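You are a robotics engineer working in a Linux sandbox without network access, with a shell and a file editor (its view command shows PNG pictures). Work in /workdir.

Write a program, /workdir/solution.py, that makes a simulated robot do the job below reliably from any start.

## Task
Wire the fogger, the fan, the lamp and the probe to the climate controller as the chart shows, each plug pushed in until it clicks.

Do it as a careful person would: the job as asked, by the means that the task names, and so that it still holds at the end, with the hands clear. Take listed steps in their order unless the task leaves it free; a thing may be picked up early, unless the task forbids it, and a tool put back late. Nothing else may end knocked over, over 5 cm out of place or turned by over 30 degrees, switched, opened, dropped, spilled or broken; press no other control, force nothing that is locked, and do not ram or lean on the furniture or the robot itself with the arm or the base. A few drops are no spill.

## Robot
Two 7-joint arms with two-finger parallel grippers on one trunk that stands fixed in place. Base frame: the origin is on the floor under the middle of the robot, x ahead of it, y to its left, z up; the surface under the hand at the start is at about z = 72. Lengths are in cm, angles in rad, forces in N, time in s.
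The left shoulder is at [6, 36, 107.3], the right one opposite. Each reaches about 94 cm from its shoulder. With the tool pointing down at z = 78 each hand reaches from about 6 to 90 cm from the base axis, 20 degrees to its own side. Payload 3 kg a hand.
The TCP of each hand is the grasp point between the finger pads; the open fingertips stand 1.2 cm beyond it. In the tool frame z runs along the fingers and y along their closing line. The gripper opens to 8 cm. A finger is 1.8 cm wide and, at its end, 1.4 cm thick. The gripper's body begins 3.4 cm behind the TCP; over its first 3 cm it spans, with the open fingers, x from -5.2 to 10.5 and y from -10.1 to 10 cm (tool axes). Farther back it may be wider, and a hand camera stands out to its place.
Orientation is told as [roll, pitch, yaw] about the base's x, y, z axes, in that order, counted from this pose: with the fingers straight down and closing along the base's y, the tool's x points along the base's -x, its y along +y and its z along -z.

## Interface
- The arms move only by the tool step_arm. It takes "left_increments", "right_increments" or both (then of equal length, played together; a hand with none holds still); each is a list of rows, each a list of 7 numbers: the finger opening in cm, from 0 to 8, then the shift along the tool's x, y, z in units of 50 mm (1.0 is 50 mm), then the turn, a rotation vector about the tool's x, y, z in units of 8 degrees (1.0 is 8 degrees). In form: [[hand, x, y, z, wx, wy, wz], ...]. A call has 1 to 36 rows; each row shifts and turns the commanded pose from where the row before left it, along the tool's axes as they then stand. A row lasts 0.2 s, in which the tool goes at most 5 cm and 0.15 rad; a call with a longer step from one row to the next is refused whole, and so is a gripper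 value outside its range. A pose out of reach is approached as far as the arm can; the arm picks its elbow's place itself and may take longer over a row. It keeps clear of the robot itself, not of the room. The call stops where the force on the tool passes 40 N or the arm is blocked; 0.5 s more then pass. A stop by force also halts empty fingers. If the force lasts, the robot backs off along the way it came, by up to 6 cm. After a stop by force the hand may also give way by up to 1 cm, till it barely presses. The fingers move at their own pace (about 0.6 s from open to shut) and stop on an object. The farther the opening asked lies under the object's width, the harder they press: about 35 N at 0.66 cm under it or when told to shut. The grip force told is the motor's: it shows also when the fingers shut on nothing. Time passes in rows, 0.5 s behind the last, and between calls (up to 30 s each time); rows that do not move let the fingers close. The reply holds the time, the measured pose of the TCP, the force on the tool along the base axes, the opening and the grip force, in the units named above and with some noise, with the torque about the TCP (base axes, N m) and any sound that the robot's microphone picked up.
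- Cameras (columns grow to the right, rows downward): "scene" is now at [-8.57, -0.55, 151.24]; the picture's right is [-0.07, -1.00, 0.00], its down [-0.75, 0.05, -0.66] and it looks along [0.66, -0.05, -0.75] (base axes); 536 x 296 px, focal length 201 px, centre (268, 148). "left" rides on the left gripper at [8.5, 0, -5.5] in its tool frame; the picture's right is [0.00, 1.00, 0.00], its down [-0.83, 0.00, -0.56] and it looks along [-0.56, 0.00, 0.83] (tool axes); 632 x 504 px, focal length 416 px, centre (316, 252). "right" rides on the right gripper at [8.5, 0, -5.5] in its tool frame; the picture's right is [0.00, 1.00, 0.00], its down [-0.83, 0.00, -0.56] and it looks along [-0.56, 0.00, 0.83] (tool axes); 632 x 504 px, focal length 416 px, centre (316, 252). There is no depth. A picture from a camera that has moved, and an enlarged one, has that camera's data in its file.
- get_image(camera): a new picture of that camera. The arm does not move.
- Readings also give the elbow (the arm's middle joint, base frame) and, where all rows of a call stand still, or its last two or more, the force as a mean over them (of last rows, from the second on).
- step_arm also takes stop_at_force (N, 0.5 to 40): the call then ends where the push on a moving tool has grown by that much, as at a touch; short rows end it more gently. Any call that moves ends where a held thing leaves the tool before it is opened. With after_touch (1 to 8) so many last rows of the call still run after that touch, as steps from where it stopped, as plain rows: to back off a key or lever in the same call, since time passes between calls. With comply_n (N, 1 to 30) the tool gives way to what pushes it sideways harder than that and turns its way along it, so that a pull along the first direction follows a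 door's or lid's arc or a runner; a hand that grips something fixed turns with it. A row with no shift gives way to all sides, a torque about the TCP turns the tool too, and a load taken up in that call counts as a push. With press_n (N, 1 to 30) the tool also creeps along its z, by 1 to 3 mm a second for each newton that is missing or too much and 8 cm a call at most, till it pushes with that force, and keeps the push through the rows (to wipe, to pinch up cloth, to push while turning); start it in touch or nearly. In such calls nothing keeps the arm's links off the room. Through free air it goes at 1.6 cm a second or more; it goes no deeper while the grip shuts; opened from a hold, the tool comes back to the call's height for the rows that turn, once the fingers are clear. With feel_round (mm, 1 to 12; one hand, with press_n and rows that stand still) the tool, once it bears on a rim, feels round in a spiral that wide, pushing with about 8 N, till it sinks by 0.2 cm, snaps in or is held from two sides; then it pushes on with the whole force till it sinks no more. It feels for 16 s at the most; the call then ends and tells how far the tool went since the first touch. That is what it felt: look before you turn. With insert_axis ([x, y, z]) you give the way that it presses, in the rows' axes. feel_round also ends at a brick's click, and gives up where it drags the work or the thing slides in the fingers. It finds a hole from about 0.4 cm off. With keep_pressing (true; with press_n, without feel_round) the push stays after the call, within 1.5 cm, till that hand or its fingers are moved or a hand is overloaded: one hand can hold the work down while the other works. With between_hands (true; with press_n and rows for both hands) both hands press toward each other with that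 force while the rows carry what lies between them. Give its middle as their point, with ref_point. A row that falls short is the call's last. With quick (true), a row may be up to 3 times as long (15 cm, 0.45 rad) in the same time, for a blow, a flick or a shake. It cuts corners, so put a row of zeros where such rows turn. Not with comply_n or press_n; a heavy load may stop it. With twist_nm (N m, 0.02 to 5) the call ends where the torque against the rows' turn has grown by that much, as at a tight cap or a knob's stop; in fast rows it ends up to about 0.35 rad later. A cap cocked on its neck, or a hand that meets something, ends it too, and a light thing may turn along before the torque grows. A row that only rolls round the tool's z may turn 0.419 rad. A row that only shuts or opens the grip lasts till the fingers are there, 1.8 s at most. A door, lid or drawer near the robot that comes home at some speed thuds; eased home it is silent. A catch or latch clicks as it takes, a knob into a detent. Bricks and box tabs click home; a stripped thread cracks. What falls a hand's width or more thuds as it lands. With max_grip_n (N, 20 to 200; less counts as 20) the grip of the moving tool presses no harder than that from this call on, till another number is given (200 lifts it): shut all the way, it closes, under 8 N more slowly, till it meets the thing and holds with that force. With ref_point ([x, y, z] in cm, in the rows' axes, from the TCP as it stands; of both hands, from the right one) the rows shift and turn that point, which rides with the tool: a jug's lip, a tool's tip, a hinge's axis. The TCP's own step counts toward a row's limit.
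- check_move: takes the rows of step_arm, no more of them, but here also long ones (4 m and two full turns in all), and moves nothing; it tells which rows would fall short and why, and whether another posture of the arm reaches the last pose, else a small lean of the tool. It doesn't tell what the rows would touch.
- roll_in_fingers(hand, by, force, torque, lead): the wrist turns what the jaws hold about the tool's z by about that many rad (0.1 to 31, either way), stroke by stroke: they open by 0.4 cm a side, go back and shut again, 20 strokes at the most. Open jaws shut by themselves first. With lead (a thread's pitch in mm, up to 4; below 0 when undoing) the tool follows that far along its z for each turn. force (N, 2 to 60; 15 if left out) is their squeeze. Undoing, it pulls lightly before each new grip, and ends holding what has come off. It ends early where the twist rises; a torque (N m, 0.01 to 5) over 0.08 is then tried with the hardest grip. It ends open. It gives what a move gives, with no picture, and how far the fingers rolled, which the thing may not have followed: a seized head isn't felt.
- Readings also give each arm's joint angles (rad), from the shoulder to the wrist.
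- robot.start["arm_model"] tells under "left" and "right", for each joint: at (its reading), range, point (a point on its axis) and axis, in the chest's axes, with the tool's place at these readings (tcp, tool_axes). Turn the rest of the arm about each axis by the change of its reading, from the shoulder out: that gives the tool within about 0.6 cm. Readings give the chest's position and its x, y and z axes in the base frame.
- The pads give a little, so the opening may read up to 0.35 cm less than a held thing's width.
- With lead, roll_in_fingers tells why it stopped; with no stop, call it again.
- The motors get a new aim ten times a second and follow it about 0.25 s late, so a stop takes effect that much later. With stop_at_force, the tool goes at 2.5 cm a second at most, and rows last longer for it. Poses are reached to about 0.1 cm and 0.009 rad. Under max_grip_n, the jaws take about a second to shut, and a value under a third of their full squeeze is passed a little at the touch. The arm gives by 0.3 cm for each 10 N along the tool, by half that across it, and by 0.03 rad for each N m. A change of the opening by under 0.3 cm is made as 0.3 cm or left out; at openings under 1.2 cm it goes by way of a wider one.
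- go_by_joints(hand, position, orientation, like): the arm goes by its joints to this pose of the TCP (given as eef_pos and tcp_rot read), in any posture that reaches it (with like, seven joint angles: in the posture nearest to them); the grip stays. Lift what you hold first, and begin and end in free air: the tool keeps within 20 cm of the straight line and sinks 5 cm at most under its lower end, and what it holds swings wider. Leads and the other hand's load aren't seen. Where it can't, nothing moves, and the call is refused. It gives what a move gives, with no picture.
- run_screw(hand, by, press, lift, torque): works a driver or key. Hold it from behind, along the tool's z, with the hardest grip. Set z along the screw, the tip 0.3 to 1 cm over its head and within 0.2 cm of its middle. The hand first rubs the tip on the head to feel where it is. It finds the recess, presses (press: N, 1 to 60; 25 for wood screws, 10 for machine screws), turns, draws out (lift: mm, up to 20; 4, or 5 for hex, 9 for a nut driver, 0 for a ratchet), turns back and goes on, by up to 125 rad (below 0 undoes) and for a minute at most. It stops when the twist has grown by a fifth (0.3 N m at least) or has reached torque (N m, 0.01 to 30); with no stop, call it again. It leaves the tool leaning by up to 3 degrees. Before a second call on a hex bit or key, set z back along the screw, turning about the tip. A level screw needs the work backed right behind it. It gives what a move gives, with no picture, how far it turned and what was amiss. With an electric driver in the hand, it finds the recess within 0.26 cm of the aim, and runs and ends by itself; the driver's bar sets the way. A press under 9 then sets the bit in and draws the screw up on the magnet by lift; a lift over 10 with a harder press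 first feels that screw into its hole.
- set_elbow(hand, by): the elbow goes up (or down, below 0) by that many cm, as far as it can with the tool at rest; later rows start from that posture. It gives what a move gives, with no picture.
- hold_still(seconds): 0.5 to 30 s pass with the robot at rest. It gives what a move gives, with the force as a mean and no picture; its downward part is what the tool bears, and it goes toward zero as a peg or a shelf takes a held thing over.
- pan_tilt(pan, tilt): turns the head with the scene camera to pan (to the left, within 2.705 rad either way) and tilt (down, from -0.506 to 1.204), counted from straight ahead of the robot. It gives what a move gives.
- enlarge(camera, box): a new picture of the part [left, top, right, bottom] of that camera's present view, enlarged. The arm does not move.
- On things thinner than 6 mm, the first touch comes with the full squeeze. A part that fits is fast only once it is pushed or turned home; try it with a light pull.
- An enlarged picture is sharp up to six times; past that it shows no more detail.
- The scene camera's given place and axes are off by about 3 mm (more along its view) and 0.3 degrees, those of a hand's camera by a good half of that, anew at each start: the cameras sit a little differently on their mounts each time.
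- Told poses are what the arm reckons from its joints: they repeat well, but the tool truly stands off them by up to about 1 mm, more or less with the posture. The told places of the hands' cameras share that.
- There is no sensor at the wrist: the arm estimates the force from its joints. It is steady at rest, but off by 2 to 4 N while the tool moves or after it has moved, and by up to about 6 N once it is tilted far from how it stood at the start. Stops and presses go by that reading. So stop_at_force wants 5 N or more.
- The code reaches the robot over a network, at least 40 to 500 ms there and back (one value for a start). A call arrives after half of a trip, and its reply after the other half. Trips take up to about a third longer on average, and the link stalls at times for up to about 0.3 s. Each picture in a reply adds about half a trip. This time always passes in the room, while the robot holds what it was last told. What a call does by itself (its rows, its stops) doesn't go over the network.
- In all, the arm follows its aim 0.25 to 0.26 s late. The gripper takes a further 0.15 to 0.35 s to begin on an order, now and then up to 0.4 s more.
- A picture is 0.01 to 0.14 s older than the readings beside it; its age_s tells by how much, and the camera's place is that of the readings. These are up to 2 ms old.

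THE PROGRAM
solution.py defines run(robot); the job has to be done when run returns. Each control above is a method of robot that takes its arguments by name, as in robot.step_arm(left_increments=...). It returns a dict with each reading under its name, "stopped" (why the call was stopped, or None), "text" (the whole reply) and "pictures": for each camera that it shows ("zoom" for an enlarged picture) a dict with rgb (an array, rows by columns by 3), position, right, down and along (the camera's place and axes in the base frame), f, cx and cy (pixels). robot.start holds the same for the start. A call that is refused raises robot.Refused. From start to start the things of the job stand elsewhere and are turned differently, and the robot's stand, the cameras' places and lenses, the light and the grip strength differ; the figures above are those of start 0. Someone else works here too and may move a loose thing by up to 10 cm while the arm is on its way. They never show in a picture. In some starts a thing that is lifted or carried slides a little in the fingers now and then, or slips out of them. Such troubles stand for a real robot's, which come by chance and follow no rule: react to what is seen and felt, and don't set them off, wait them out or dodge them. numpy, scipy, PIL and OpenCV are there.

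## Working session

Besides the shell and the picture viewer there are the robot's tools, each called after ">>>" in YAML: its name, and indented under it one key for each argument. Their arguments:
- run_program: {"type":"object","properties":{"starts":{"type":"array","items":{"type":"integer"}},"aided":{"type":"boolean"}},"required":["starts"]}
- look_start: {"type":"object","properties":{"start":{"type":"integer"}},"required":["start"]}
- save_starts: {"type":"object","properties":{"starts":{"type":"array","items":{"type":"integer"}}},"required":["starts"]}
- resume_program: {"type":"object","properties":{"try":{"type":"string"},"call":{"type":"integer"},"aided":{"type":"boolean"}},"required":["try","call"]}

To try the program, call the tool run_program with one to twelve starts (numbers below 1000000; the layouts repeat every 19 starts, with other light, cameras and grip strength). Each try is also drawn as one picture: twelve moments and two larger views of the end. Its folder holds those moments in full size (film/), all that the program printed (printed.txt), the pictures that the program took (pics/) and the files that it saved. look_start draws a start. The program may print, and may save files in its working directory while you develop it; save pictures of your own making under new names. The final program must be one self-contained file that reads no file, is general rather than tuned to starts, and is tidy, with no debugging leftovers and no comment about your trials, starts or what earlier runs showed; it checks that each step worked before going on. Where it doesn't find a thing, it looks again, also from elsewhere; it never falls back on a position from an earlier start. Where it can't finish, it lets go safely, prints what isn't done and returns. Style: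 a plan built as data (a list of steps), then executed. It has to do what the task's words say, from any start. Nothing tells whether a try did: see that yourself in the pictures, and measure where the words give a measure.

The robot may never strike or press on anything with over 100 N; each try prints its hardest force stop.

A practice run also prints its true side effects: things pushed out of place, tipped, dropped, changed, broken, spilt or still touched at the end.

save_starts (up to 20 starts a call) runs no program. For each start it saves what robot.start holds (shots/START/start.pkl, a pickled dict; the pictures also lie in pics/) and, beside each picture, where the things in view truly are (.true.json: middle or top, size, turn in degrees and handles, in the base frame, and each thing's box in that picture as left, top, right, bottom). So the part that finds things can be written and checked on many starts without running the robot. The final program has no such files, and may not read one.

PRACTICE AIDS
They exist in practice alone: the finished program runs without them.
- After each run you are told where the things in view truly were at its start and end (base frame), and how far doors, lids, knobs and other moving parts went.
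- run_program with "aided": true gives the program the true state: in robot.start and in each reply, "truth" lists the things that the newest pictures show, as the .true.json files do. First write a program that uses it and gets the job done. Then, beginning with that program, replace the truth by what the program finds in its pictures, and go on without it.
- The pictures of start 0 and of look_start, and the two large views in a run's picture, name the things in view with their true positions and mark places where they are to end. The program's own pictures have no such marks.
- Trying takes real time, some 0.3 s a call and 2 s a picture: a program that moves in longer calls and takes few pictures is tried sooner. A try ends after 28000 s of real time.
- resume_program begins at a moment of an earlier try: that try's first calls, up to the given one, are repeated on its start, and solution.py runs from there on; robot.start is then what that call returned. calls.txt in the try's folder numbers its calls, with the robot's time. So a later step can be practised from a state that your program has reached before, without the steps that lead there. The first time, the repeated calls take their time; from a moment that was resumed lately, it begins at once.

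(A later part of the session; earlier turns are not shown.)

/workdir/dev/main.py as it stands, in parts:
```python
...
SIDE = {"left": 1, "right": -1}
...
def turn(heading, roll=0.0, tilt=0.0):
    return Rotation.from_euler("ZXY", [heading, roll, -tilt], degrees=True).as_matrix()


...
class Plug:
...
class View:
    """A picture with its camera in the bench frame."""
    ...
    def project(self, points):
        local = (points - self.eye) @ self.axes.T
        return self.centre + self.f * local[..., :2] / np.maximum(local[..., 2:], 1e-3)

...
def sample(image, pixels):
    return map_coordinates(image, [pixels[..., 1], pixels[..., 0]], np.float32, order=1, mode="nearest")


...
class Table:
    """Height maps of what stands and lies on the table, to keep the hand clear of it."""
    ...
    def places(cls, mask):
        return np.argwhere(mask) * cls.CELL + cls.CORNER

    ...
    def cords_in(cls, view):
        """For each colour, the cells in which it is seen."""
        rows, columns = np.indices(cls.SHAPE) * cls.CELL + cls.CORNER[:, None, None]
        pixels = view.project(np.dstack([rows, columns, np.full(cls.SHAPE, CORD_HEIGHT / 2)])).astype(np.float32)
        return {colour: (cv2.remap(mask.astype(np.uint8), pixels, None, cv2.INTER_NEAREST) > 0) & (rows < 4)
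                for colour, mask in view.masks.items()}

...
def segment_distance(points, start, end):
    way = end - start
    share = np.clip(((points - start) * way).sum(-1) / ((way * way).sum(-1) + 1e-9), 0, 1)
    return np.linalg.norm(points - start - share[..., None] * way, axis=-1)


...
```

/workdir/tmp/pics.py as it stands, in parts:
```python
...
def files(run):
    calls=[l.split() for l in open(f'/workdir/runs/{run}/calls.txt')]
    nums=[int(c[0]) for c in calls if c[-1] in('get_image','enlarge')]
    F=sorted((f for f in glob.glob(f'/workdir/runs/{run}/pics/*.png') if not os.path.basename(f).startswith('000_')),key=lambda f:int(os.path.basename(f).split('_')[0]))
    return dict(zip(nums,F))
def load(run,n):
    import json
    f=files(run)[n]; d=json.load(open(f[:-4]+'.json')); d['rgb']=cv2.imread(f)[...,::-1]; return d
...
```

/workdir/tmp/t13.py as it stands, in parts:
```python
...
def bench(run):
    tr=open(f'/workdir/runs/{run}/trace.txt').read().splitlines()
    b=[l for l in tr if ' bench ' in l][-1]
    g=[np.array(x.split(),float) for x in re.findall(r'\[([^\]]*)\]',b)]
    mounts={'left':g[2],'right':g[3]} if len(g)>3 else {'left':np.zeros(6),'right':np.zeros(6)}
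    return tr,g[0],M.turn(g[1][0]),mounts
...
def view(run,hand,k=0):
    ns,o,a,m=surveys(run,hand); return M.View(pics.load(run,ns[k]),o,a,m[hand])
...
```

View /workdir/tmp/a.png

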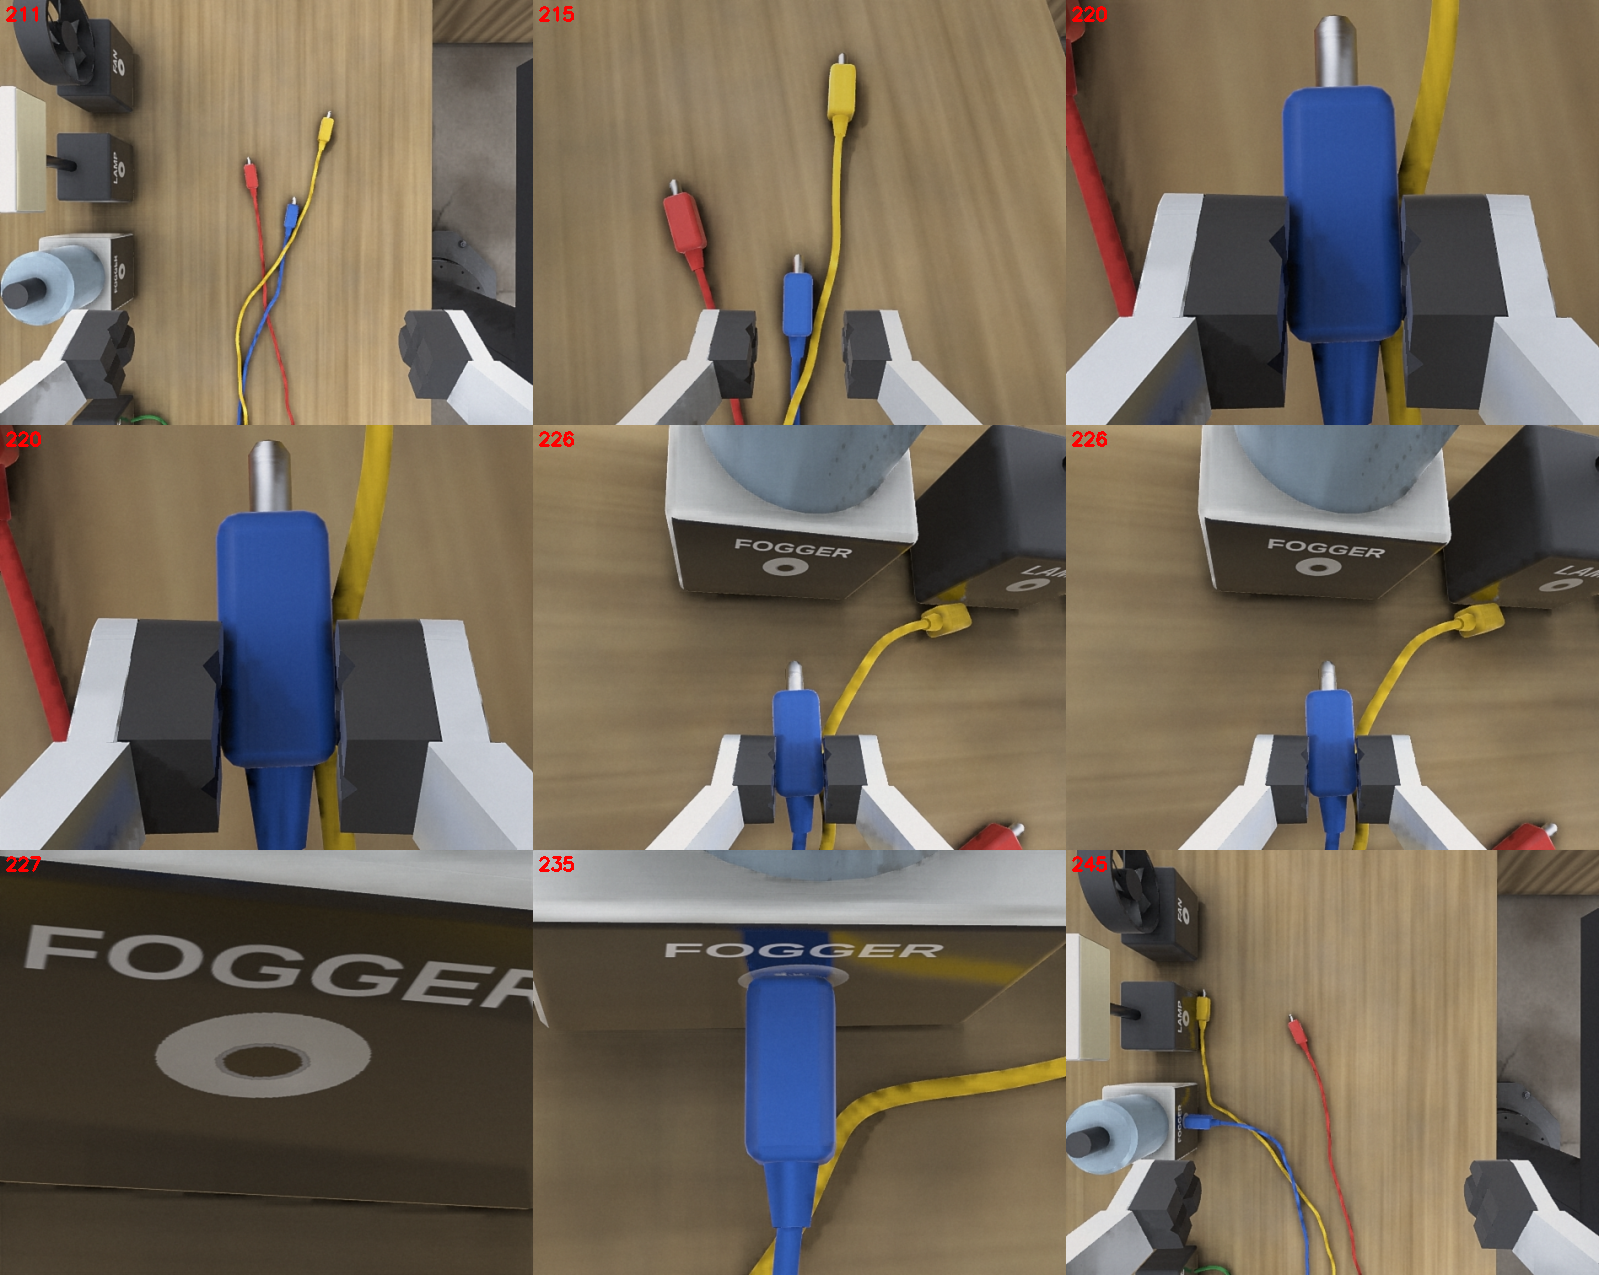

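```bash
cd /workdir; cat tmp/t13.py; ls runs | tr '\n' ' '
```

```text
"""first left survey of each layout: top-down map, green cord length"""
import sys,glob,os,re,pickle
sys.path[:0]=['/workdir/dev','/workdir/tmp']
import numpy as np, cv2, main as M, pics
def bench(run):
    tr=open(f'/workdir/runs/{run}/trace.txt').read().splitlines()
    b=[l for l in tr if ' bench ' in l][-1]
    g=[np.array(x.split(),float) for x in re.findall(r'\[([^\]]*)\]',b)]
    mounts={'left':g[2],'right':g[3]} if len(g)>3 else {'left':np.zeros(6),'right':np.zeros(6)}
    return tr,g[0],M.turn(g[1][0]),mounts
def surveys(run,hand):
    tr,o,a,m=bench(run); out=[]
    for i,l in enumerate(tr):
        if re.search(r' survey '+hand,l):
            k=next(x for x in tr[i:] if 'get_image' in x); out.append(int(k.split()[0]))
    return out,o,a,m
def view(run,hand,k=0):
    ns,o,a,m=surveys(run,hand); return M.View(pics.load(run,ns[k]),o,a,m[hand])
def top(v,ys,s=6):
    X,Y=np.meshgrid(np.arange(8,-36,-1/s),np.arange(ys[1],ys[0],-1/s),indexing='ij')
    p=v.project(np.dstack([X,Y,0*X+0.3])).astype(np.float32)
    return cv2.remap(v.rgb.astype(np.uint8),p,None,cv2.INTER_LINEAR)[...,::-1].copy()
def layouts():
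    L={}
    for d in sorted(glob.glob('/workdir/runs/01[3-9]_start*')):
        r=os.path.basename(d); L[int(r.split('start')[1])%19]=r
    return dict(sorted(L.items()))
if __name__=='__main__':
    ims=[]
    for k,r in layouts().items():
        v=view(r,'left'); im=top(v,(-24,28)); cv2.putText(im,str(k),(5,20),0,0.7,(0,0,255),2); ims.append(im)
    while len(ims)%5: ims.append(ims[0]*0)
    cv2.imwrite('/workdir/tmp/a.png',np.vstack([np.hstack(ims[i:i+5]) for i in range(0,len(ims),5)])); print(layouts().keys())
002_start1 003_start0 004_start0 004_start1 004_start2 004_start3 004_start4 004_start5 004_start6 004_start7 004_start8 004_start9 005_start10 005_start11 005_start12 005_start13 005_start14 005_start15 005_start16 005_start17 005_start18 006_start17 007_start0 008_start14 009_start14 009_start4 010_start17 011_start17 012_start0 012_start17 013_start11 013_start14 013_start2 013_start4 014_start2 014_start4 014_start5 014_start6 015_start10 015_start12 015_start13 015_start5 015_start7 015_start9 016_start1000 016_start1001 016_start20 016_start22 016_start27 016_start34 016_start35 016_start37 017_start2001 017_start2002 017_start2003 017_start2004 018_start3002 018_start3003 018_start3004 018_start3005 018_start3006 018_start3007 018_start3008 018_start3009 018_start3010 018_start3011 019_start3002 019_start3012 019_start3013 019_start3014 020_start3021 020_start3025 020_start3027 020_start3030 020_start3032 020_start3051 021_start3015 021_start3016 021_start3017 021_start3018 021_start3019 021_start3020 021_start3023 021_start3040 021_start3068 021_start3070 022_start3020 023_start4009 023_start4010 023_start4011 023_start4012 023_start4015 023_start4016 023_start4017 023_start4018 023_start4020 023_start4027 
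```

```bash
cd /workdir && cat > tmp/t16.py <<'EOF'
"""statistics of picks: foreign colour near the plug before and after, width"""
import sys,glob,os,re,pickle
sys.path[:0]=['/workdir/dev','/workdir/tmp']
import numpy as np, cv2, main as M, pics, t13
from itertools import product
def P(s):
    m=re.search(r'Plug\((\w+) \[([^\]]*)\] \[([^\]]*)\]',s)
    return M.Plug(m[1],np.array(m[2].split(),float),M.turn(*map(float,m[3].split())))
def count(view,plug,xs,ys,z):
    spots=np.array(list(product(np.arange(*xs,0.15),ys,(z,))))
    px=view.project(plug.middle+spots@plug.axes.T)
    return max(int((M.sample(m,px)>0.5).sum()) for c,m in view.masks.items() if c!=plug.colour)
R=[]
for d in sorted(glob.glob('/workdir/runs/01[4-9]_start*')+glob.glob('/workdir/runs/02[013-9]_start*')):
    run=os.path.basename(d); tr,o,a,m=t13.bench(run)
    for i,l in enumerate(tr):
        g=re.search(r' pick (\w+)/(\w+) ',l)
        if not g: continue
        hand=g[2]; n=int(l.split()[0]); straight='straight True' in l
        seen=P(l[l.index('Plug(',l.index('Plug(')+3):]) if l.count('Plug(')>1 else P(l)
        rest=tr[i+1:i+14]
        ws=[float(re.search(r' w ([\d.]+)',x)[1]) for x in rest if '. step' in x]
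        h=next((x for x in rest if ' held ' in x),None); gi=next((x for x in rest if 'get_image' in x),None)
        F=pics.files(run); k=max(q for q in F if q<=n)
        v=M.View(pics.load(run,k),o,a,m[hand])
        side=np.r_[-1.2:-0.74:0.15,0.75:1.21:0.15]
        c_side=count(v,seen,(-1.9,0.6),side,0.0); c_tail=count(v,seen,(-5.5,-2.65),np.arange(-0.6,0.61,0.15),-0.2)
        if h is None: R.append((run,n,g[1],hand,straight,min(ws) if ws else 0,c_side,c_tail,-1,-1)); continue
        hp=P(h); v2=M.View(pics.load(run,int(gi.split()[0])),o,a,m[hand])
        w=float(re.search(r' w ([\d.]+)',[x for x in rest[:rest.index(gi)] if '. step' in x][-1])[1])
        c1=count(v2,hp,(0.2,1.0),np.r_[-1.05:-0.74:0.15,0.75:1.06:0.15],0.0)
        c2=count(v2,hp,(-2.6,-1.5),np.r_[-0.75:-0.44:0.15,0.45:0.76:0.15],0.0)
        R.append((run,n,g[1],hand,straight,w,c_side,c_tail,c1,c2))
pickle.dump(R,open('/workdir/tmp/picks.pkl','wb'))
print(len(R))
S=[r for r in R if r[4]]
print(np.unique([r[5] for r in S],return_counts=True))
for r in R:
    if r[6]>3 or (r[4] and (r[5]>1.35 or r[5]<1.28)): print(*r)
EOF
time python3 tmp/t16.py
```

```text
Traceback (most recent call last):
  File "/workdir/tmp/t16.py", line 29, in <module>
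    hp=P(h); v2=M.View(pics.load(run,int(gi.split()[0])),o,a,m[hand])
  File "/workdir/tmp/t16.py", line 8, in P
    return M.Plug(m[1],np.array(m[2].split(),float),M.turn(*map(float,m[3].split())))
                  ~^^^
TypeError: 'NoneType' object is not subscriptable

real	0m1.167s
user	0m1.093s
sys	0m0.089s
```

```bash
cd /workdir && sed -i "s/h=next((x for x in rest if ' held ' in x),None)/h=next((x for x in rest if ' held Plug' in x),None)/" tmp/t16.py && time python3 tmp/t16.py
```

```text
694
(array([0.  , 1.29, 1.3 , 1.31, 1.32, 1.33, 1.34, 1.35, 1.36, 1.37, 1.39,
       2.44, 2.45, 2.46, 2.47, 2.48, 2.49, 2.5 , 2.51, 2.52, 2.53, 2.54,
       2.55, 2.56, 2.67, 3.15, 3.16, 3.17, 3.19, 3.2 , 3.22, 3.23, 3.24,
       3.25, 3.26, 3.99, 4.76]), array([  5,   7,   5,  29,  56, 110,  11,   1,   2,   1,   2,   3,   9,
        16,   9,  53,   6,  32,  20,  35,  13,  16,   7,   3,   1,   3,
         5,   2,   1,   1,   3,   3,   2,   1,   1,   1,   1]))
014_start2 33 yellow left False 0.24 17 10 -1 -1
014_start2 46 yellow left False 3.99 33 0 2 0
014_start2 119 blue left True 2.48 0 0 0 0
014_start2 147 blue right True 2.48 0 0 0 0
014_start2 183 red left True 2.48 0 0 0 0
014_start2 210 red right True 2.48 26 31 18 19
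014_start2 249 yellow left True 2.52 0 0 0 0
014_start2 278 yellow right True 2.52 0 0 0 0
014_start2 328 green left True 2.55 0 0 0 0
014_start4 39 blue left True 2.52 0 0 0 0
014_start4 65 blue right True 2.53 0 0 0 0
014_start4 102 red left True 2.5 0 0 0 0
014_start4 129 red right True 2.48 0 0 0 0
014_start4 168 yellow left True 2.56 0 0 0 0
014_start4 195 yellow right True 2.5 0 0 0 0
014_start4 248 green left True 2.56 0 0 0 0
014_start5 268 blue right True 2.55 0 0 0 0
014_start5 305 red left True 2.47 0 0 0 0
014_start5 549 red right True 2.55 15 0 8 0
014_start5 591 yellow left True 2.51 0 0 0 0
014_start6 59 blue left True 2.52 0 0 0 0
014_start6 123 red left True 2.48 0 0 0 0
014_start6 150 red right True 2.45 0 0 0 0
014_start6 191 yellow left True 2.55 0 0 0 0
014_start6 221 yellow right True 2.48 0 0 0 0
014_start6 275 green left True 2.52 0 0 0 0
015_start10 54 blue left True 2.48 0 0 0 0
015_start10 80 blue right True 2.48 0 0 0 0
015_start10 117 red left True 2.48 0 0 0 0
015_start10 146 red right True 2.48 0 0 0 0
015_start10 184 yellow left True 2.48 0 0 0 0
015_start10 210 yellow right True 2.48 0 0 0 0
015_start10 259 green left True 2.48 0 0 0 0
015_start12 39 blue left True 2.52 0 0 0 0
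015_start12 66 blue right True 2.52 0 0 0 0
015_start12 102 red left True 2.49 0 0 0 0
015_start12 132 red right True 3.16 0 0 0 0
015_start12 170 yellow left True 3.22 0 0 0 0
015_start12 196 yellow right True 2.46 0 0 0 0
015_start12 246 green left True 2.52 0 0 0 0
015_start13 19 blue left True 2.54 0 0 0 0
015_start13 46 blue right True 2.5 20 16 0 2
015_start13 80 red left True 2.5 0 0 0 0
015_start13 106 red right True 2.49 0 0 0 0
015_start13 147 yellow left True 2.54 0 0 0 0
015_start13 173 yellow right True 2.54 0 0 0 0
015_start13 222 green left True 2.5 0 0 0 0
015_start5 135 blue right True 2.47 0 0 0 0
015_start5 172 red left True 2.51 0 0 0 0
015_start5 200 red right True 2.47 39 0 12 8
015_start5 241 yellow left True 2.51 0 0 0 0
015_start5 269 yellow right True 2.47 0 0 0 0
015_start5 319 green left True 2.51 0 0 0 0
015_start7 19 blue left True 3.16 4 0 13 0
015_start7 45 blue left True 2.51 0 0 0 0
015_start7 71 blue right True 3.25 0 0 0 0
015_start7 105 red left True 2.54 0 0 0 0
015_start7 132 red right True 2.48 0 0 0 0
015_start7 170 yellow left True 2.48 0 0 0 0
015_start7 196 yellow right True 2.45 0 0 0 0
015_start7 245 green left True 2.48 0 0 0 0
015_start9 78 blue left True 2.48 0 0 0 0
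015_start9 126 blue right True 2.45 0 0 0 0
015_start9 164 red left True 2.5 0 0 0 0
015_start9 191 red right True 2.5 0 0 0 0
015_start9 231 yellow left True 2.5 0 0 0 0
015_start9 260 yellow right True 2.5 0 0 0 0
015_start9 292 green left True 3.23 0 0 0 0
015_start9 312 green left True 2.5 0 0 0 0
016_start1000 39 blue left True 2.51 0 0 0 0
016_start1000 68 blue right True 2.55 0 0 0 0
016_start1000 102 red left True 2.47 0 0 0 0
016_start1000 128 red right True 3.15 0 0 0 0
016_start1000 166 yellow left True 3.23 0 0 0 0
016_start1000 192 yellow right True 2.51 0 0 0 0
016_start1000 241 green left True 2.51 0 0 0 0
016_start1001 19 blue left True 2.5 0 0 0 0
016_start1001 45 blue right True 2.54 20 28 0 1
016_start1001 81 red left True 2.53 0 0 0 0
016_start1001 108 red right True 2.46 0 0 0 0
016_start1001 147 yellow left True 2.53 0 0 0 0
016_start1001 174 yellow right True 2.48 0 0 0 0
016_start1001 224 green left True 2.5 0 0 0 0
016_start20 33 yellow right True 0.0 0 28 -1 -1
016_start20 53 yellow right True 2.51 0 29 0 14
016_start20 76 blue left True 2.51 0 0 0 0
016_start20 103 blue right True 2.53 0 0 0 0
016_start20 164 red right True 3.15 0 0 0 0
016_start20 203 yellow left True 2.51 0 0 0 0
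016_start20 229 yellow right True 2.53 0 0 0 0
016_start20 281 green left True 2.46 0 0 0 0
016_start22 33 blue left True 2.48 0 0 0 0
016_start22 62 blue right True 2.48 47 0 6 21
016_start22 97 red left True 2.48 0 0 0 0
016_start22 124 red right True 2.48 0 0 0 0
016_start22 161 yellow left True 2.48 0 0 0 0
016_start22 188 yellow right True 2.44 0 0 0 0
016_start22 239 green left True 2.48 0 0 0 0
016_start27 31 blue right False 4.0 40 0 1 11
016_start27 153 blue left True 2.55 0 0 0 0
016_start27 182 blue right True 2.52 0 0 0 0
016_start27 217 red left True 2.5 0 0 0 0
016_start27 244 red right True 3.17 0 38 0 15
016_start27 282 yellow left True 2.53 0 0 0 0
016_start27 309 yellow right True 2.5 0 0 0 0
016_start27 358 green left True 2.5 0 0 0 0
016_start34 75 blue left True 2.48 24 31 5 17
016_start34 92 blue left True 0.0 26 32 -1 -1
016_start34 107 blue left True 2.48 33 24 5 6
016_start34 135 blue right True 2.48 0 0 0 0
016_start34 169 red left True 2.46 0 0 0 0
016_start34 195 red right True 2.52 0 0 0 0
016_start34 235 yellow left True 3.22 0 0 0 0
016_start34 261 yellow right True 2.54 0 0 0 0
016_start34 313 green left True 2.51 0 0 0 0
016_start35 47 yellow left False 4.0 52 54 9 11
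016_start35 64 yellow left True 3.17 0 0 0 2
016_start35 171 blue left True 2.53 0 0 0 0
016_start35 206 blue right True 0.0 6 26 -1 -1
016_start35 221 blue right True 2.46 0 0 0 0
016_start35 279 red left True 2.46 0 0 0 0
016_start35 305 red right True 2.53 0 0 0 0
016_start35 345 yellow left True 2.48 0 0 0 0
016_start35 373 yellow right True 2.46 0 0 0 0
016_start35 423 green left True 2.53 0 0 0 0
016_start37 55 blue left True 2.48 0 0 0 0
016_start37 82 blue right True 2.46 0 0 0 0
016_start37 110 blue right True 2.46 0 0 0 0
016_start37 139 yellow left False 2.52 6 46 -1 -1
016_start37 148 yellow left True 0.0 12 28 -1 -1
016_start37 162 yellow left True 2.52 4 6 0 16
016_start37 208 red left True 2.52 0 0 0 0
016_start37 234 red right True 2.46 0 0 0 0
016_start37 273 yellow left True 2.46 0 0 0 0
016_start37 303 yellow right True 2.52 0 0 0 0
016_start37 352 green left True 2.52 0 0 0 0
017_start2001 98 blue left True 2.47 0 0 0 0
017_start2001 121 blue left True 3.19 0 0 2 0
017_start2001 148 blue right True 2.5 0 0 0 0
017_start2001 182 red left True 2.54 0 0 0 0
017_start2001 208 red right True 2.52 0 0 0 0
017_start2001 278 yellow left True 2.5 0 0 0 0
017_start2001 306 yellow right True 2.5 0 0 0 0
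017_start2001 391 green left True 2.52 0 0 0 0
017_start2002 19 blue left True 3.24 4 0 0 0
017_start2002 65 blue right True 2.48 0 0 0 0
017_start2002 100 red left True 2.52 0 0 0 0
017_start2002 127 red right True 2.52 0 0 0 0
017_start2002 166 yellow left True 2.52 0 0 0 0
017_start2002 187 yellow left False 0.0 11 15 -1 -1
017_start2002 203 yellow left False 4.76 16 0 -1 -1
017_start2002 261 yellow left True 3.16 0 22 0 0
017_start2002 287 yellow right True 2.48 0 0 0 0
017_start2002 310 yellow right True 2.52 0 0 0 0
017_start2002 359 green left True 2.44 0 0 0 0
017_start2003 75 blue left True 2.49 0 0 0 0
017_start2003 95 blue left True 2.51 0 0 0 0
017_start2003 142 blue right True 2.53 0 0 0 0
017_start2003 177 red left True 2.53 0 0 0 0
017_start2003 203 red right True 2.46 0 0 0 0
017_start2003 242 yellow left True 2.46 0 0 0 0
017_start2003 263 yellow left True 3.16 2 2 0 0
017_start2003 289 yellow right True 2.51 0 0 0 0
017_start2003 341 green left True 2.53 0 0 0 0
017_start2003 361 green left True 2.53 0 0 0 0
017_start2004 27 blue left False 4.75 17 0 -1 -1
017_start2004 37 blue left False 4.75 20 0 -1 -1
017_start2004 67 blue left False 0.0 41 0 -1 -1
017_start2004 82 blue left False 3.96 40 16 11 12
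017_start2004 108 blue left True 2.48 0 0 0 0
017_start2004 130 blue left True 3.23 0 0 0 0
017_start2004 180 blue right True 2.48 0 0 0 0
017_start2004 214 red left True 2.48 0 0 0 0
017_start2004 234 red left False 6.4 6 41 14 5
017_start2004 254 red left True 2.48 0 0 0 0
017_start2004 281 red right True 2.48 0 0 0 0
017_start2004 301 red right False 5.61 6 0 0 0
017_start2004 321 red right True 2.48 0 0 0 0
017_start2004 359 yellow left True 3.99 0 0 0 0
017_start2004 389 yellow right True 2.48 0 0 0 0
017_start2004 420 green left True 2.51 0 0 0 0
017_start2004 442 green left True 3.2 0 0 0 0
018_start3002 64 green left True 3.26 0 0 0 0
018_start3002 151 blue left True 2.5 0 0 0 0
018_start3002 180 blue right True 2.47 0 0 0 0
018_start3002 263 red left True 3.24 0 0 0 0
018_start3002 324 red right True 2.54 0 0 0 0
018_start3002 362 yellow left True 2.5 0 0 0 0
018_start3002 389 yellow right True 2.5 0 0 0 0
018_start3002 420 green left True 2.54 24 41 -1 -1
018_start3002 431 green left True 2.54 25 40 -1 -1
018_start3002 440 green left True 2.48 40 30 -1 -1
018_start3002 455 green left False 3.15 39 0 -1 -1
018_start3002 468 green left True 2.52 55 59 -1 -1
018_start3002 493 green left True 2.52 23 39 -1 -1
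018_start3002 504 green left True 2.5 24 38 -1 -1
018_start3002 515 green left True 2.48 50 59 -1 -1
018_start3002 524 green left True 2.48 42 25 -1 -1
018_start3002 533 green left True 2.56 41 20 -1 -1
018_start3002 930 red right True 2.5 0 0 -1 -1
018_start3002 1127 green left False 3.19 12 33 3 10
018_start3002 1148 green left True 2.54 0 0 0 0
018_start3002 1387 red right True 2.54 0 0 -1 -1
018_start3003 16 yellow right True 3.22 0 23 0 8
018_start3003 39 blue left True 2.48 0 0 0 0
018_start3003 66 blue right True 2.48 0 0 0 0
018_start3003 147 red right True 2.52 0 0 0 0
018_start3003 188 yellow left True 2.55 0 0 0 0
018_start3003 214 yellow right True 2.52 0 0 0 0
018_start3003 266 green left True 2.52 0 0 0 0
018_start3004 25 yellow left False 4.0 23 0 0 10
018_start3004 136 blue right True 2.51 0 0 0 0
018_start3004 171 red left True 2.46 0 0 0 0
018_start3004 198 red right True 0.0 51 0 -1 -1
018_start3004 213 red right True 2.51 0 0 0 0
018_start3004 251 yellow left True 2.51 0 0 0 0
018_start3004 280 yellow right True 2.46 0 0 0 0
018_start3004 329 green left True 2.51 0 0 0 0
018_start3005 19 blue left True 2.52 0 0 0 0
018_start3005 46 blue right True 2.45 50 0 12 13
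018_start3005 80 red left True 2.5 0 0 0 0
018_start3005 106 red right True 2.5 0 0 0 0
018_start3005 146 yellow left True 2.48 0 0 0 0
018_start3005 173 yellow right True 2.5 0 0 0 0
018_start3005 224 green left True 2.48 0 0 0 0
018_start3006 39 blue left True 2.45 0 0 0 0
018_start3006 66 blue right True 2.5 0 0 0 0
018_start3006 100 red left True 2.52 0 0 0 0
018_start3006 127 red right True 2.48 0 0 0 0
018_start3006 167 yellow left True 2.45 0 0 0 0
018_start3006 194 yellow right True 2.52 0 0 0 0
018_start3006 247 green left True 2.45 0 0 0 0
018_start3007 91 blue left True 2.48 0 0 0 0
018_start3007 119 blue right True 2.45 0 0 0 0
018_start3007 156 red left True 2.52 0 0 0 0
018_start3007 183 red right True 2.52 35 0 6 16
018_start3007 223 yellow left True 2.52 0 0 0 0
018_start3007 251 yellow right True 2.45 0 0 0 0
018_start3007 301 green left True 2.52 0 0 0 0
018_start3008 48 yellow right True 3.15 0 0 0 0
018_start3008 96 blue left True 2.5 0 0 0 0
018_start3008 126 blue right True 2.47 0 0 0 0
018_start3008 161 red left True 2.5 0 0 0 0
018_start3008 187 red right True 2.48 0 0 0 0
018_start3008 226 yellow left True 2.52 0 0 0 0
018_start3008 254 yellow right True 2.48 0 0 0 0
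018_start3008 305 green left True 2.52 0 0 0 0
018_start3009 19 blue left True 3.16 3 0 6 0
018_start3009 83 red left True 2.54 0 0 0 0
018_start3009 110 red right True 2.48 0 0 0 0
018_start3009 150 yellow left True 2.54 0 0 0 0
018_start3009 177 yellow right True 2.54 0 0 0 0
018_start3009 225 green left True 2.51 0 0 0 0
018_start3010 32 blue right False 4.0 49 0 6 2
018_start3010 95 blue left True 2.48 0 0 0 0
018_start3010 122 blue right True 2.5 0 0 0 0
018_start3010 157 red left True 2.47 0 0 0 0
018_start3010 183 red right True 2.48 0 0 0 0
018_start3010 223 yellow left True 2.5 0 0 0 0
018_start3010 250 yellow right True 2.5 0 0 0 0
018_start3010 298 green left True 2.54 0 0 0 0
018_start3011 90 blue left False 5.6 35 35 1 0
018_start3011 116 blue left True 2.49 0 0 0 0
018_start3011 164 blue right True 2.44 0 0 0 0
018_start3011 202 red left True 2.52 0 0 0 0
018_start3011 229 red right True 2.46 0 0 0 0
018_start3011 268 yellow left True 4.76 1 0 16 0
018_start3011 296 yellow right True 2.49 0 0 0 0
018_start3011 327 green left True 2.49 0 0 0 0
019_start3013 77 yellow left True 1.31 12 0 0 0
019_start3013 138 blue left True 1.31 6 22 0 4
019_start3013 260 green left False 1.39 20 46 0 0
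019_start3013 314 green left False 1.39 20 21 0 12
019_start3013 419 green left False 1.39 18 35 0 6
019_start3013 459 green left False 1.34 19 47 0 0
019_start3013 480 green left True 1.39 10 0 0 0
019_start3013 521 green left True 1.39 0 0 0 0
020_start3032 144 blue left True 1.33 25 32 3 0
020_start3051 144 blue left True 1.3 26 31 0 1
021_start3015 65 blue right True 1.33 21 27 0 0
021_start3017 95 blue left True 1.31 18 26 6 13
021_start3018 67 yellow left False 1.29 42 33 0 17
021_start3019 45 yellow left True 1.29 45 42 0 14
021_start3019 198 red right True 1.29 39 0 0 15
021_start3020 129 yellow left True 1.37 48 1 12 3
021_start3020 148 yellow left True 1.34 33 35 10 8
021_start3020 198 yellow left True 1.32 31 9 6 2
021_start3023 88 blue right False 1.3 40 17 8 0
021_start3023 196 blue right True 1.33 41 57 12 0
021_start3023 402 yellow left True 2.67 5 0 -1 -1
021_start3068 110 blue left False 3.13 36 38 0 0
021_start3068 264 yellow left True 1.32 9 0 11 0
021_start3068 322 green left True 1.36 0 0 0 0
021_start3070 77 yellow left False 0.15 35 0 -1 -1
021_start3070 136 blue left False 1.37 27 24 0 8
021_start3070 156 blue left True 1.29 23 0 2 0
023_start4011 98 blue right False 1.29 14 25 7 0
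023_start4011 215 blue right True 1.35 37 55 11 9
023_start4012 85 blue right True 1.33 41 0 8 3
023_start4017 79 blue right False 1.32 50 0 0 6
023_start4018 67 blue left False 2.92 23 0 0 0
023_start4018 302 green left True 1.36 0 0 0 0
023_start4020 162 blue left True 1.32 26 31 6 0
023_start4027 134 blue right True 1.33 43 56 7 0
023_start4027 223 red right True 1.31 8 0 0 2
real	0m21.640s
user	0m19.772s
sys	0m0.665s
```

```bash
cd /workdir && cat runs/01[6-9]_*/printed.txt runs/02*/printed.txt | grep -v "^sim" | sed 's/the \(blue\|red\|yellow\|green\) plug for the [A-Za-z]* socket/PLUG/; s/row [0-9]*/row N/; s/left\|right/HAND/g' | cut -c1-130 | sort | uniq -c | sort -rn | head -30; grep -l "no longer where" runs/*/printed.txt
```

```text
     14 Trying again: PLUG is no longer where it was
     13 Trying again: the held thing HAND the tool (injected)
      8 Trying again: the fingers met something beside PLUG
      8 Trying again: a cord holds back PLUG
      6 Trying again: a cord runs over PLUG between the fingers
      4   File "solution.py", line 1275, in g
      4     r = fn(*a, **k)
      3 Trying again: the HAND arm was stopped: stopped in row N (HAND hand): the force on the tool passed its limit at 40 N (the readings
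      3 True
      2 Trying again: the fingers missed PLUG
      2 Trying again: the HAND arm was stopped: stopped in row N (HAND hand): the held thing HAND the tool; the commanded pose is now the 
      2 Trying again: PLUG is not to be seen
      1 up [-12.1  -0.4   7.   49.7  -0.2  44.9] [5.8, 0.9, -2.0] 0.0
      1 up [-11.7   0.4  11.5  50.4  -0.2  45. ] [-1.1, 1.2, 1.0] 3.0
      1 up [-11.2   0.6   6.5  50.   -0.2  45. ] [5.6, -0.8, -1.8] 0.0
      1 start [-11.4   0.5   1.9  50.1  -0.2  45. ] [1.8, 0.3, 2.4] 0.0
      1 open [-11.8   0.2   2.6  50.5  -0.3  44.9] [0.8, -3.5, 1.5] 2.95
      1 down [-11.7   0.4   2.6  50.2  -0.1  45.1] [1.8, -0.3, 2.7] 0.0
      1 back [-12.4  -0.5   2.5  50.1  -0.1  45.1] [-0.2, 0.7, 0.1] 0.0
      1 Trying again: the HAND arm was stopped: stopped in row N (HAND hand): the force on the tool passed its limit at 58 N (the readings
      1 Trying again: a cord is caught with PLUG
      1 Traceback (most recent call last):
      1 RuntimeError: time limit
      1 False
      1   File "solution.py", line 869, in withdraw
      1   File "solution.py", line 850, in travel
      1   File "solution.py", line 666, in move
      1   File "solution.py", line 621, in step
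      1   File "solution.py", line 1317, in run
      1   File "solution.py", line 1252, in _traced_call
runs/010_start17/printed.txt
runs/016_start37/printed.txt
runs/017_start2002/printed.txt
runs/018_start3002/printed.txt
```

```bash
cd /workdir && cat > tmp/t17.py <<'EOF'
"""zoomed pictures after crowded picks, and at the stand"""
import sys,glob,os,re,pickle
sys.path[:0]=['/workdir/dev','/workdir/tmp']
import numpy as np, cv2, pics
R=[r for r in pickle.load(open('/workdir/tmp/picks.pkl','rb')) if r[0]>='019' and r[4] and r[8]>=0 and r[8]+r[9]>=6]
ims=[]
for r in R:
    tr=open(f'/workdir/runs/{r[0]}/trace.txt').read().splitlines()
    hs=[int(l.split()[0]) for l in tr if ' held Plug' in l and r[1]<int(l.split()[0])<r[1]+18][:2]
    F=pics.files(r[0])
    for k in (hs+[None])[:2]:
        im=np.zeros((200,250,3),np.uint8) if k is None else cv2.resize(cv2.imread(F[k]),(250,200),interpolation=cv2.INTER_AREA)
        cv2.putText(im,f"{r[0][-4:]} {k} {r[8]},{r[9]}",(3,14),0,0.5,(0,0,255),2); ims.append(im)
while len(ims)%6: ims.append(ims[0]*0)
cv2.imwrite('/workdir/tmp/a.png',np.vstack([np.hstack(ims[i:i+6]) for i in range(0,len(ims),6)]))
EOF
python3 tmp/t17.py
```

```text
(no output)
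```

View /workdir/tmp/a.png

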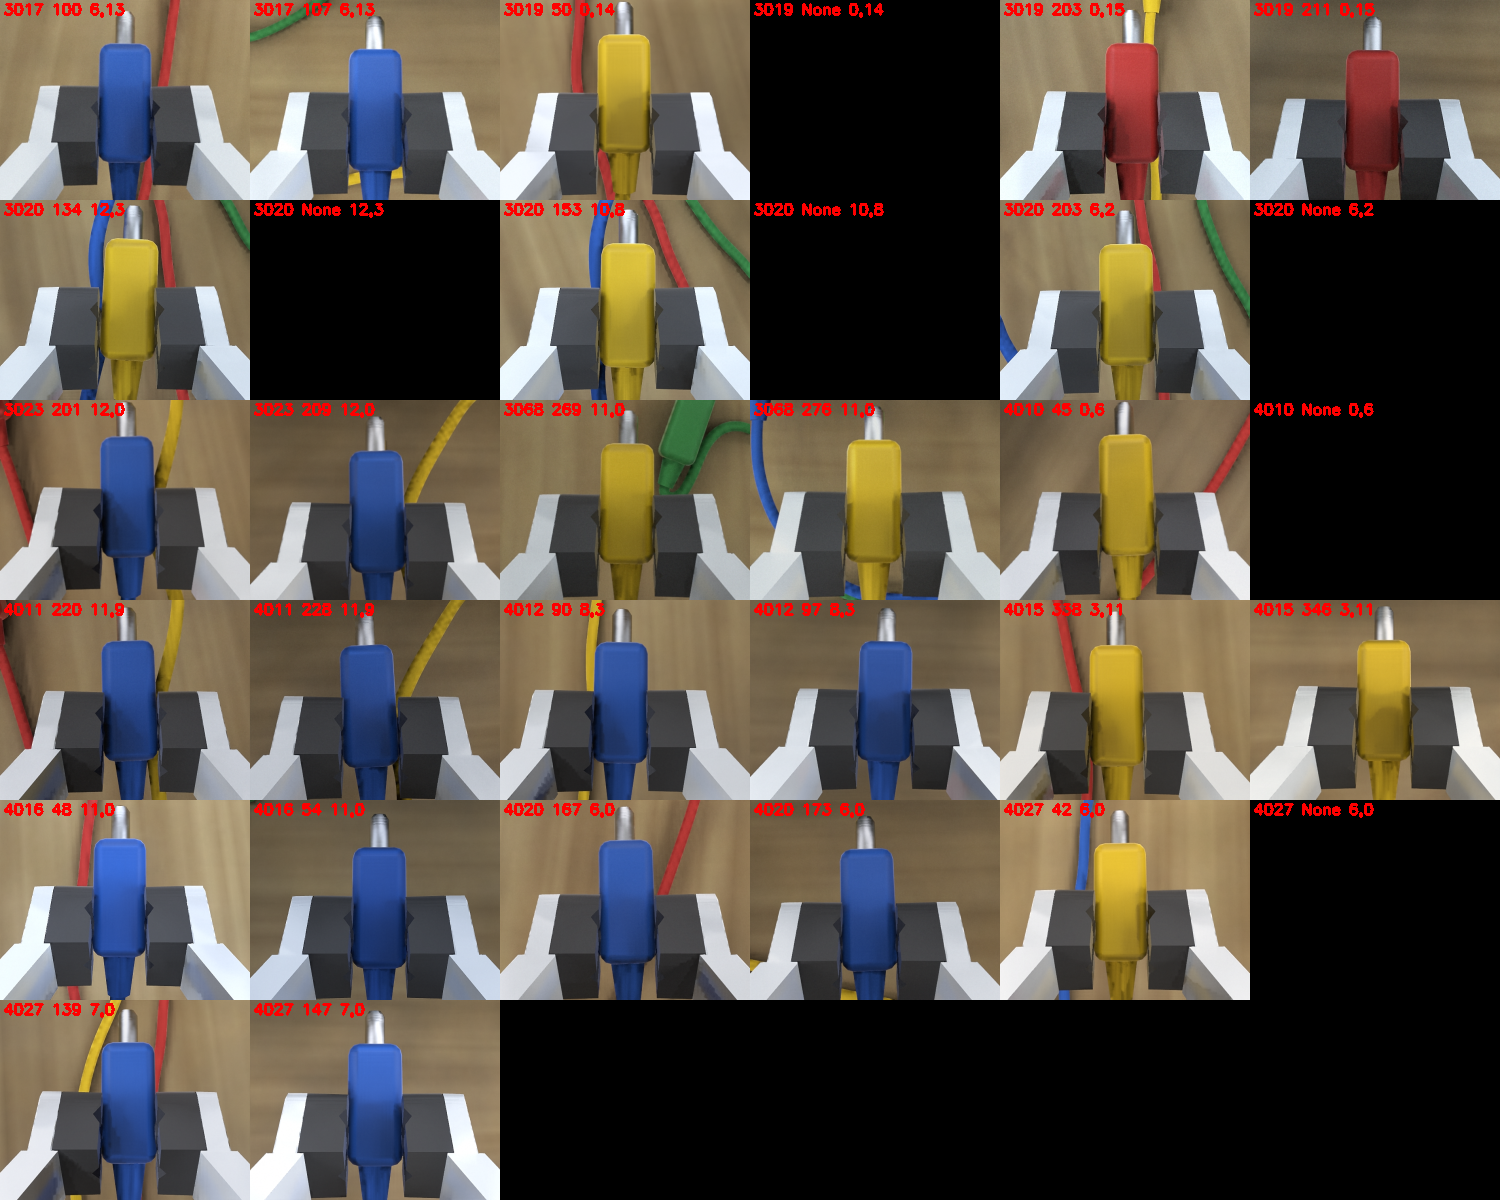

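```bash
cd /workdir && cat > tmp/t18.py <<'EOF'
"""every lay_down in recent runs: predicted cord (chord / bent) against the cord seen in the next survey"""
import sys,glob,os,re,pickle
sys.path[:0]=['/workdir/dev','/workdir/tmp']
import numpy as np, cv2, main as M, pics, t13
def P(s):
    m=re.search(r'Plug\((\w+) \[([^\]]*)\] \[([^\]]*)\]',s)
    return M.Plug(m[1],np.array(m[2].split(),float),M.turn(*map(float,m[3].split())))
D=[]
for d in sorted(glob.glob('/workdir/runs/02[013-9]_start*')):
    run=os.path.basename(d); tr,o,a,m=t13.bench(run)
    for i,l in enumerate(tr):
        g=re.search(r' lay_down (\w+)/(\w+) ',l)
        if not g: continue
        hand=g[2]
        def sv(rng):
            j=next((j for j in rng if re.search(r' survey '+hand,tr[j])),None)
            if j is None: return None
            k=next(k for k in range(j,len(tr)) if 'get_image' in tr[k]); ps=[]
            for x in tr[k+1:]:
                if not re.match(r'\s*\d+\s+[\d.]+\s+Plug\(',x): break
                ps.append(P(x))
            v=M.View(pics.load(run,int(tr[k].split()[0])),o,a,m[hand])
            return ps,{c:M.Table.places(k).astype(np.float32) for c,k in M.Table.cords_in(v).items()}
        b,af=sv(range(i,0,-1)),sv(range(i,len(tr)))
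        c=next((x for x in tr[i:i+60] if ' carry ' in x),None)
        if af is None or c is None or any('!!' in x for x in tr[i:i+14]): continue
        D.append((run,int(l.split()[0]),g[1],hand,P(l),b,af))
pickle.dump(D,open('/workdir/tmp/lay.pkl','wb')); print(len(D))
EOF
python3 tmp/t18.py && cat > tmp/t19.py <<'EOF'
import sys,pickle
sys.path[:0]=['/workdir/dev','/workdir/tmp']
import numpy as np, cv2, main as M
D=pickle.load(open('/workdir/tmp/lay.pkl','rb'))
E={}
for run,n,col,hand,p,b,af in D:
    q=[x for x in af[0] if x.colour==col]
    if not q or col=='green': continue
    q=max(q,key=lambda x:x.quality); spot=q.middle[:2]
    if abs(spot[0]-p.middle[0])<4: continue
    cord=b[1][col]; new=af[1][col]; dist=np.linalg.norm(new-spot,axis=1); new=new[(dist>4)&(dist<22)][::10]
    if len(new)<10: continue
    for L in (22,26,30,34):
        trail=cord[np.abs(np.linalg.norm(cord-p.middle[:2],axis=1)-L).argmin()]
        for B in (0,4,6,8,10):
            bend=spot-[0,M.SIDE[hand]*B]
            e=np.minimum(M.segment_distance(new,spot,bend),M.segment_distance(new,bend,trail))
            E.setdefault((L,B),[]).append(np.percentile(e,90))
for k,v in E.items(): print(k,len(v),np.round(np.percentile(v,[50,90]),2))
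EOF
python3 tmp/t19.py
```

```text
87
(22, 0) 43 [4.21 7.18]
(22, 4) 43 [3.75 6.63]
(22, 6) 43 [3.7  6.38]
(22, 8) 43 [3.64 6.07]
(22, 10) 43 [3.26 5.8 ]
(26, 0) 43 [3.56 6.39]
(26, 4) 43 [3.01 5.78]
(26, 6) 43 [2.88 5.69]
(26, 8) 43 [2.74 5.64]
(26, 10) 43 [2.93 5.77]
(30, 0) 43 [2.99 6.24]
(30, 4) 43 [2.93 5.73]
(30, 6) 43 [3.06 5.95]
(30, 8) 43 [3.11 6.17]
(30, 10) 43 [2.93 6.19]
(34, 0) 43 [3.53 6.52]
(34, 4) 43 [3.34 6.34]
(34, 6) 43 [3.19 6.31]
(34, 8) 43 [3.35 6.34]
(34, 10) 43 [3.17 6.44]
```

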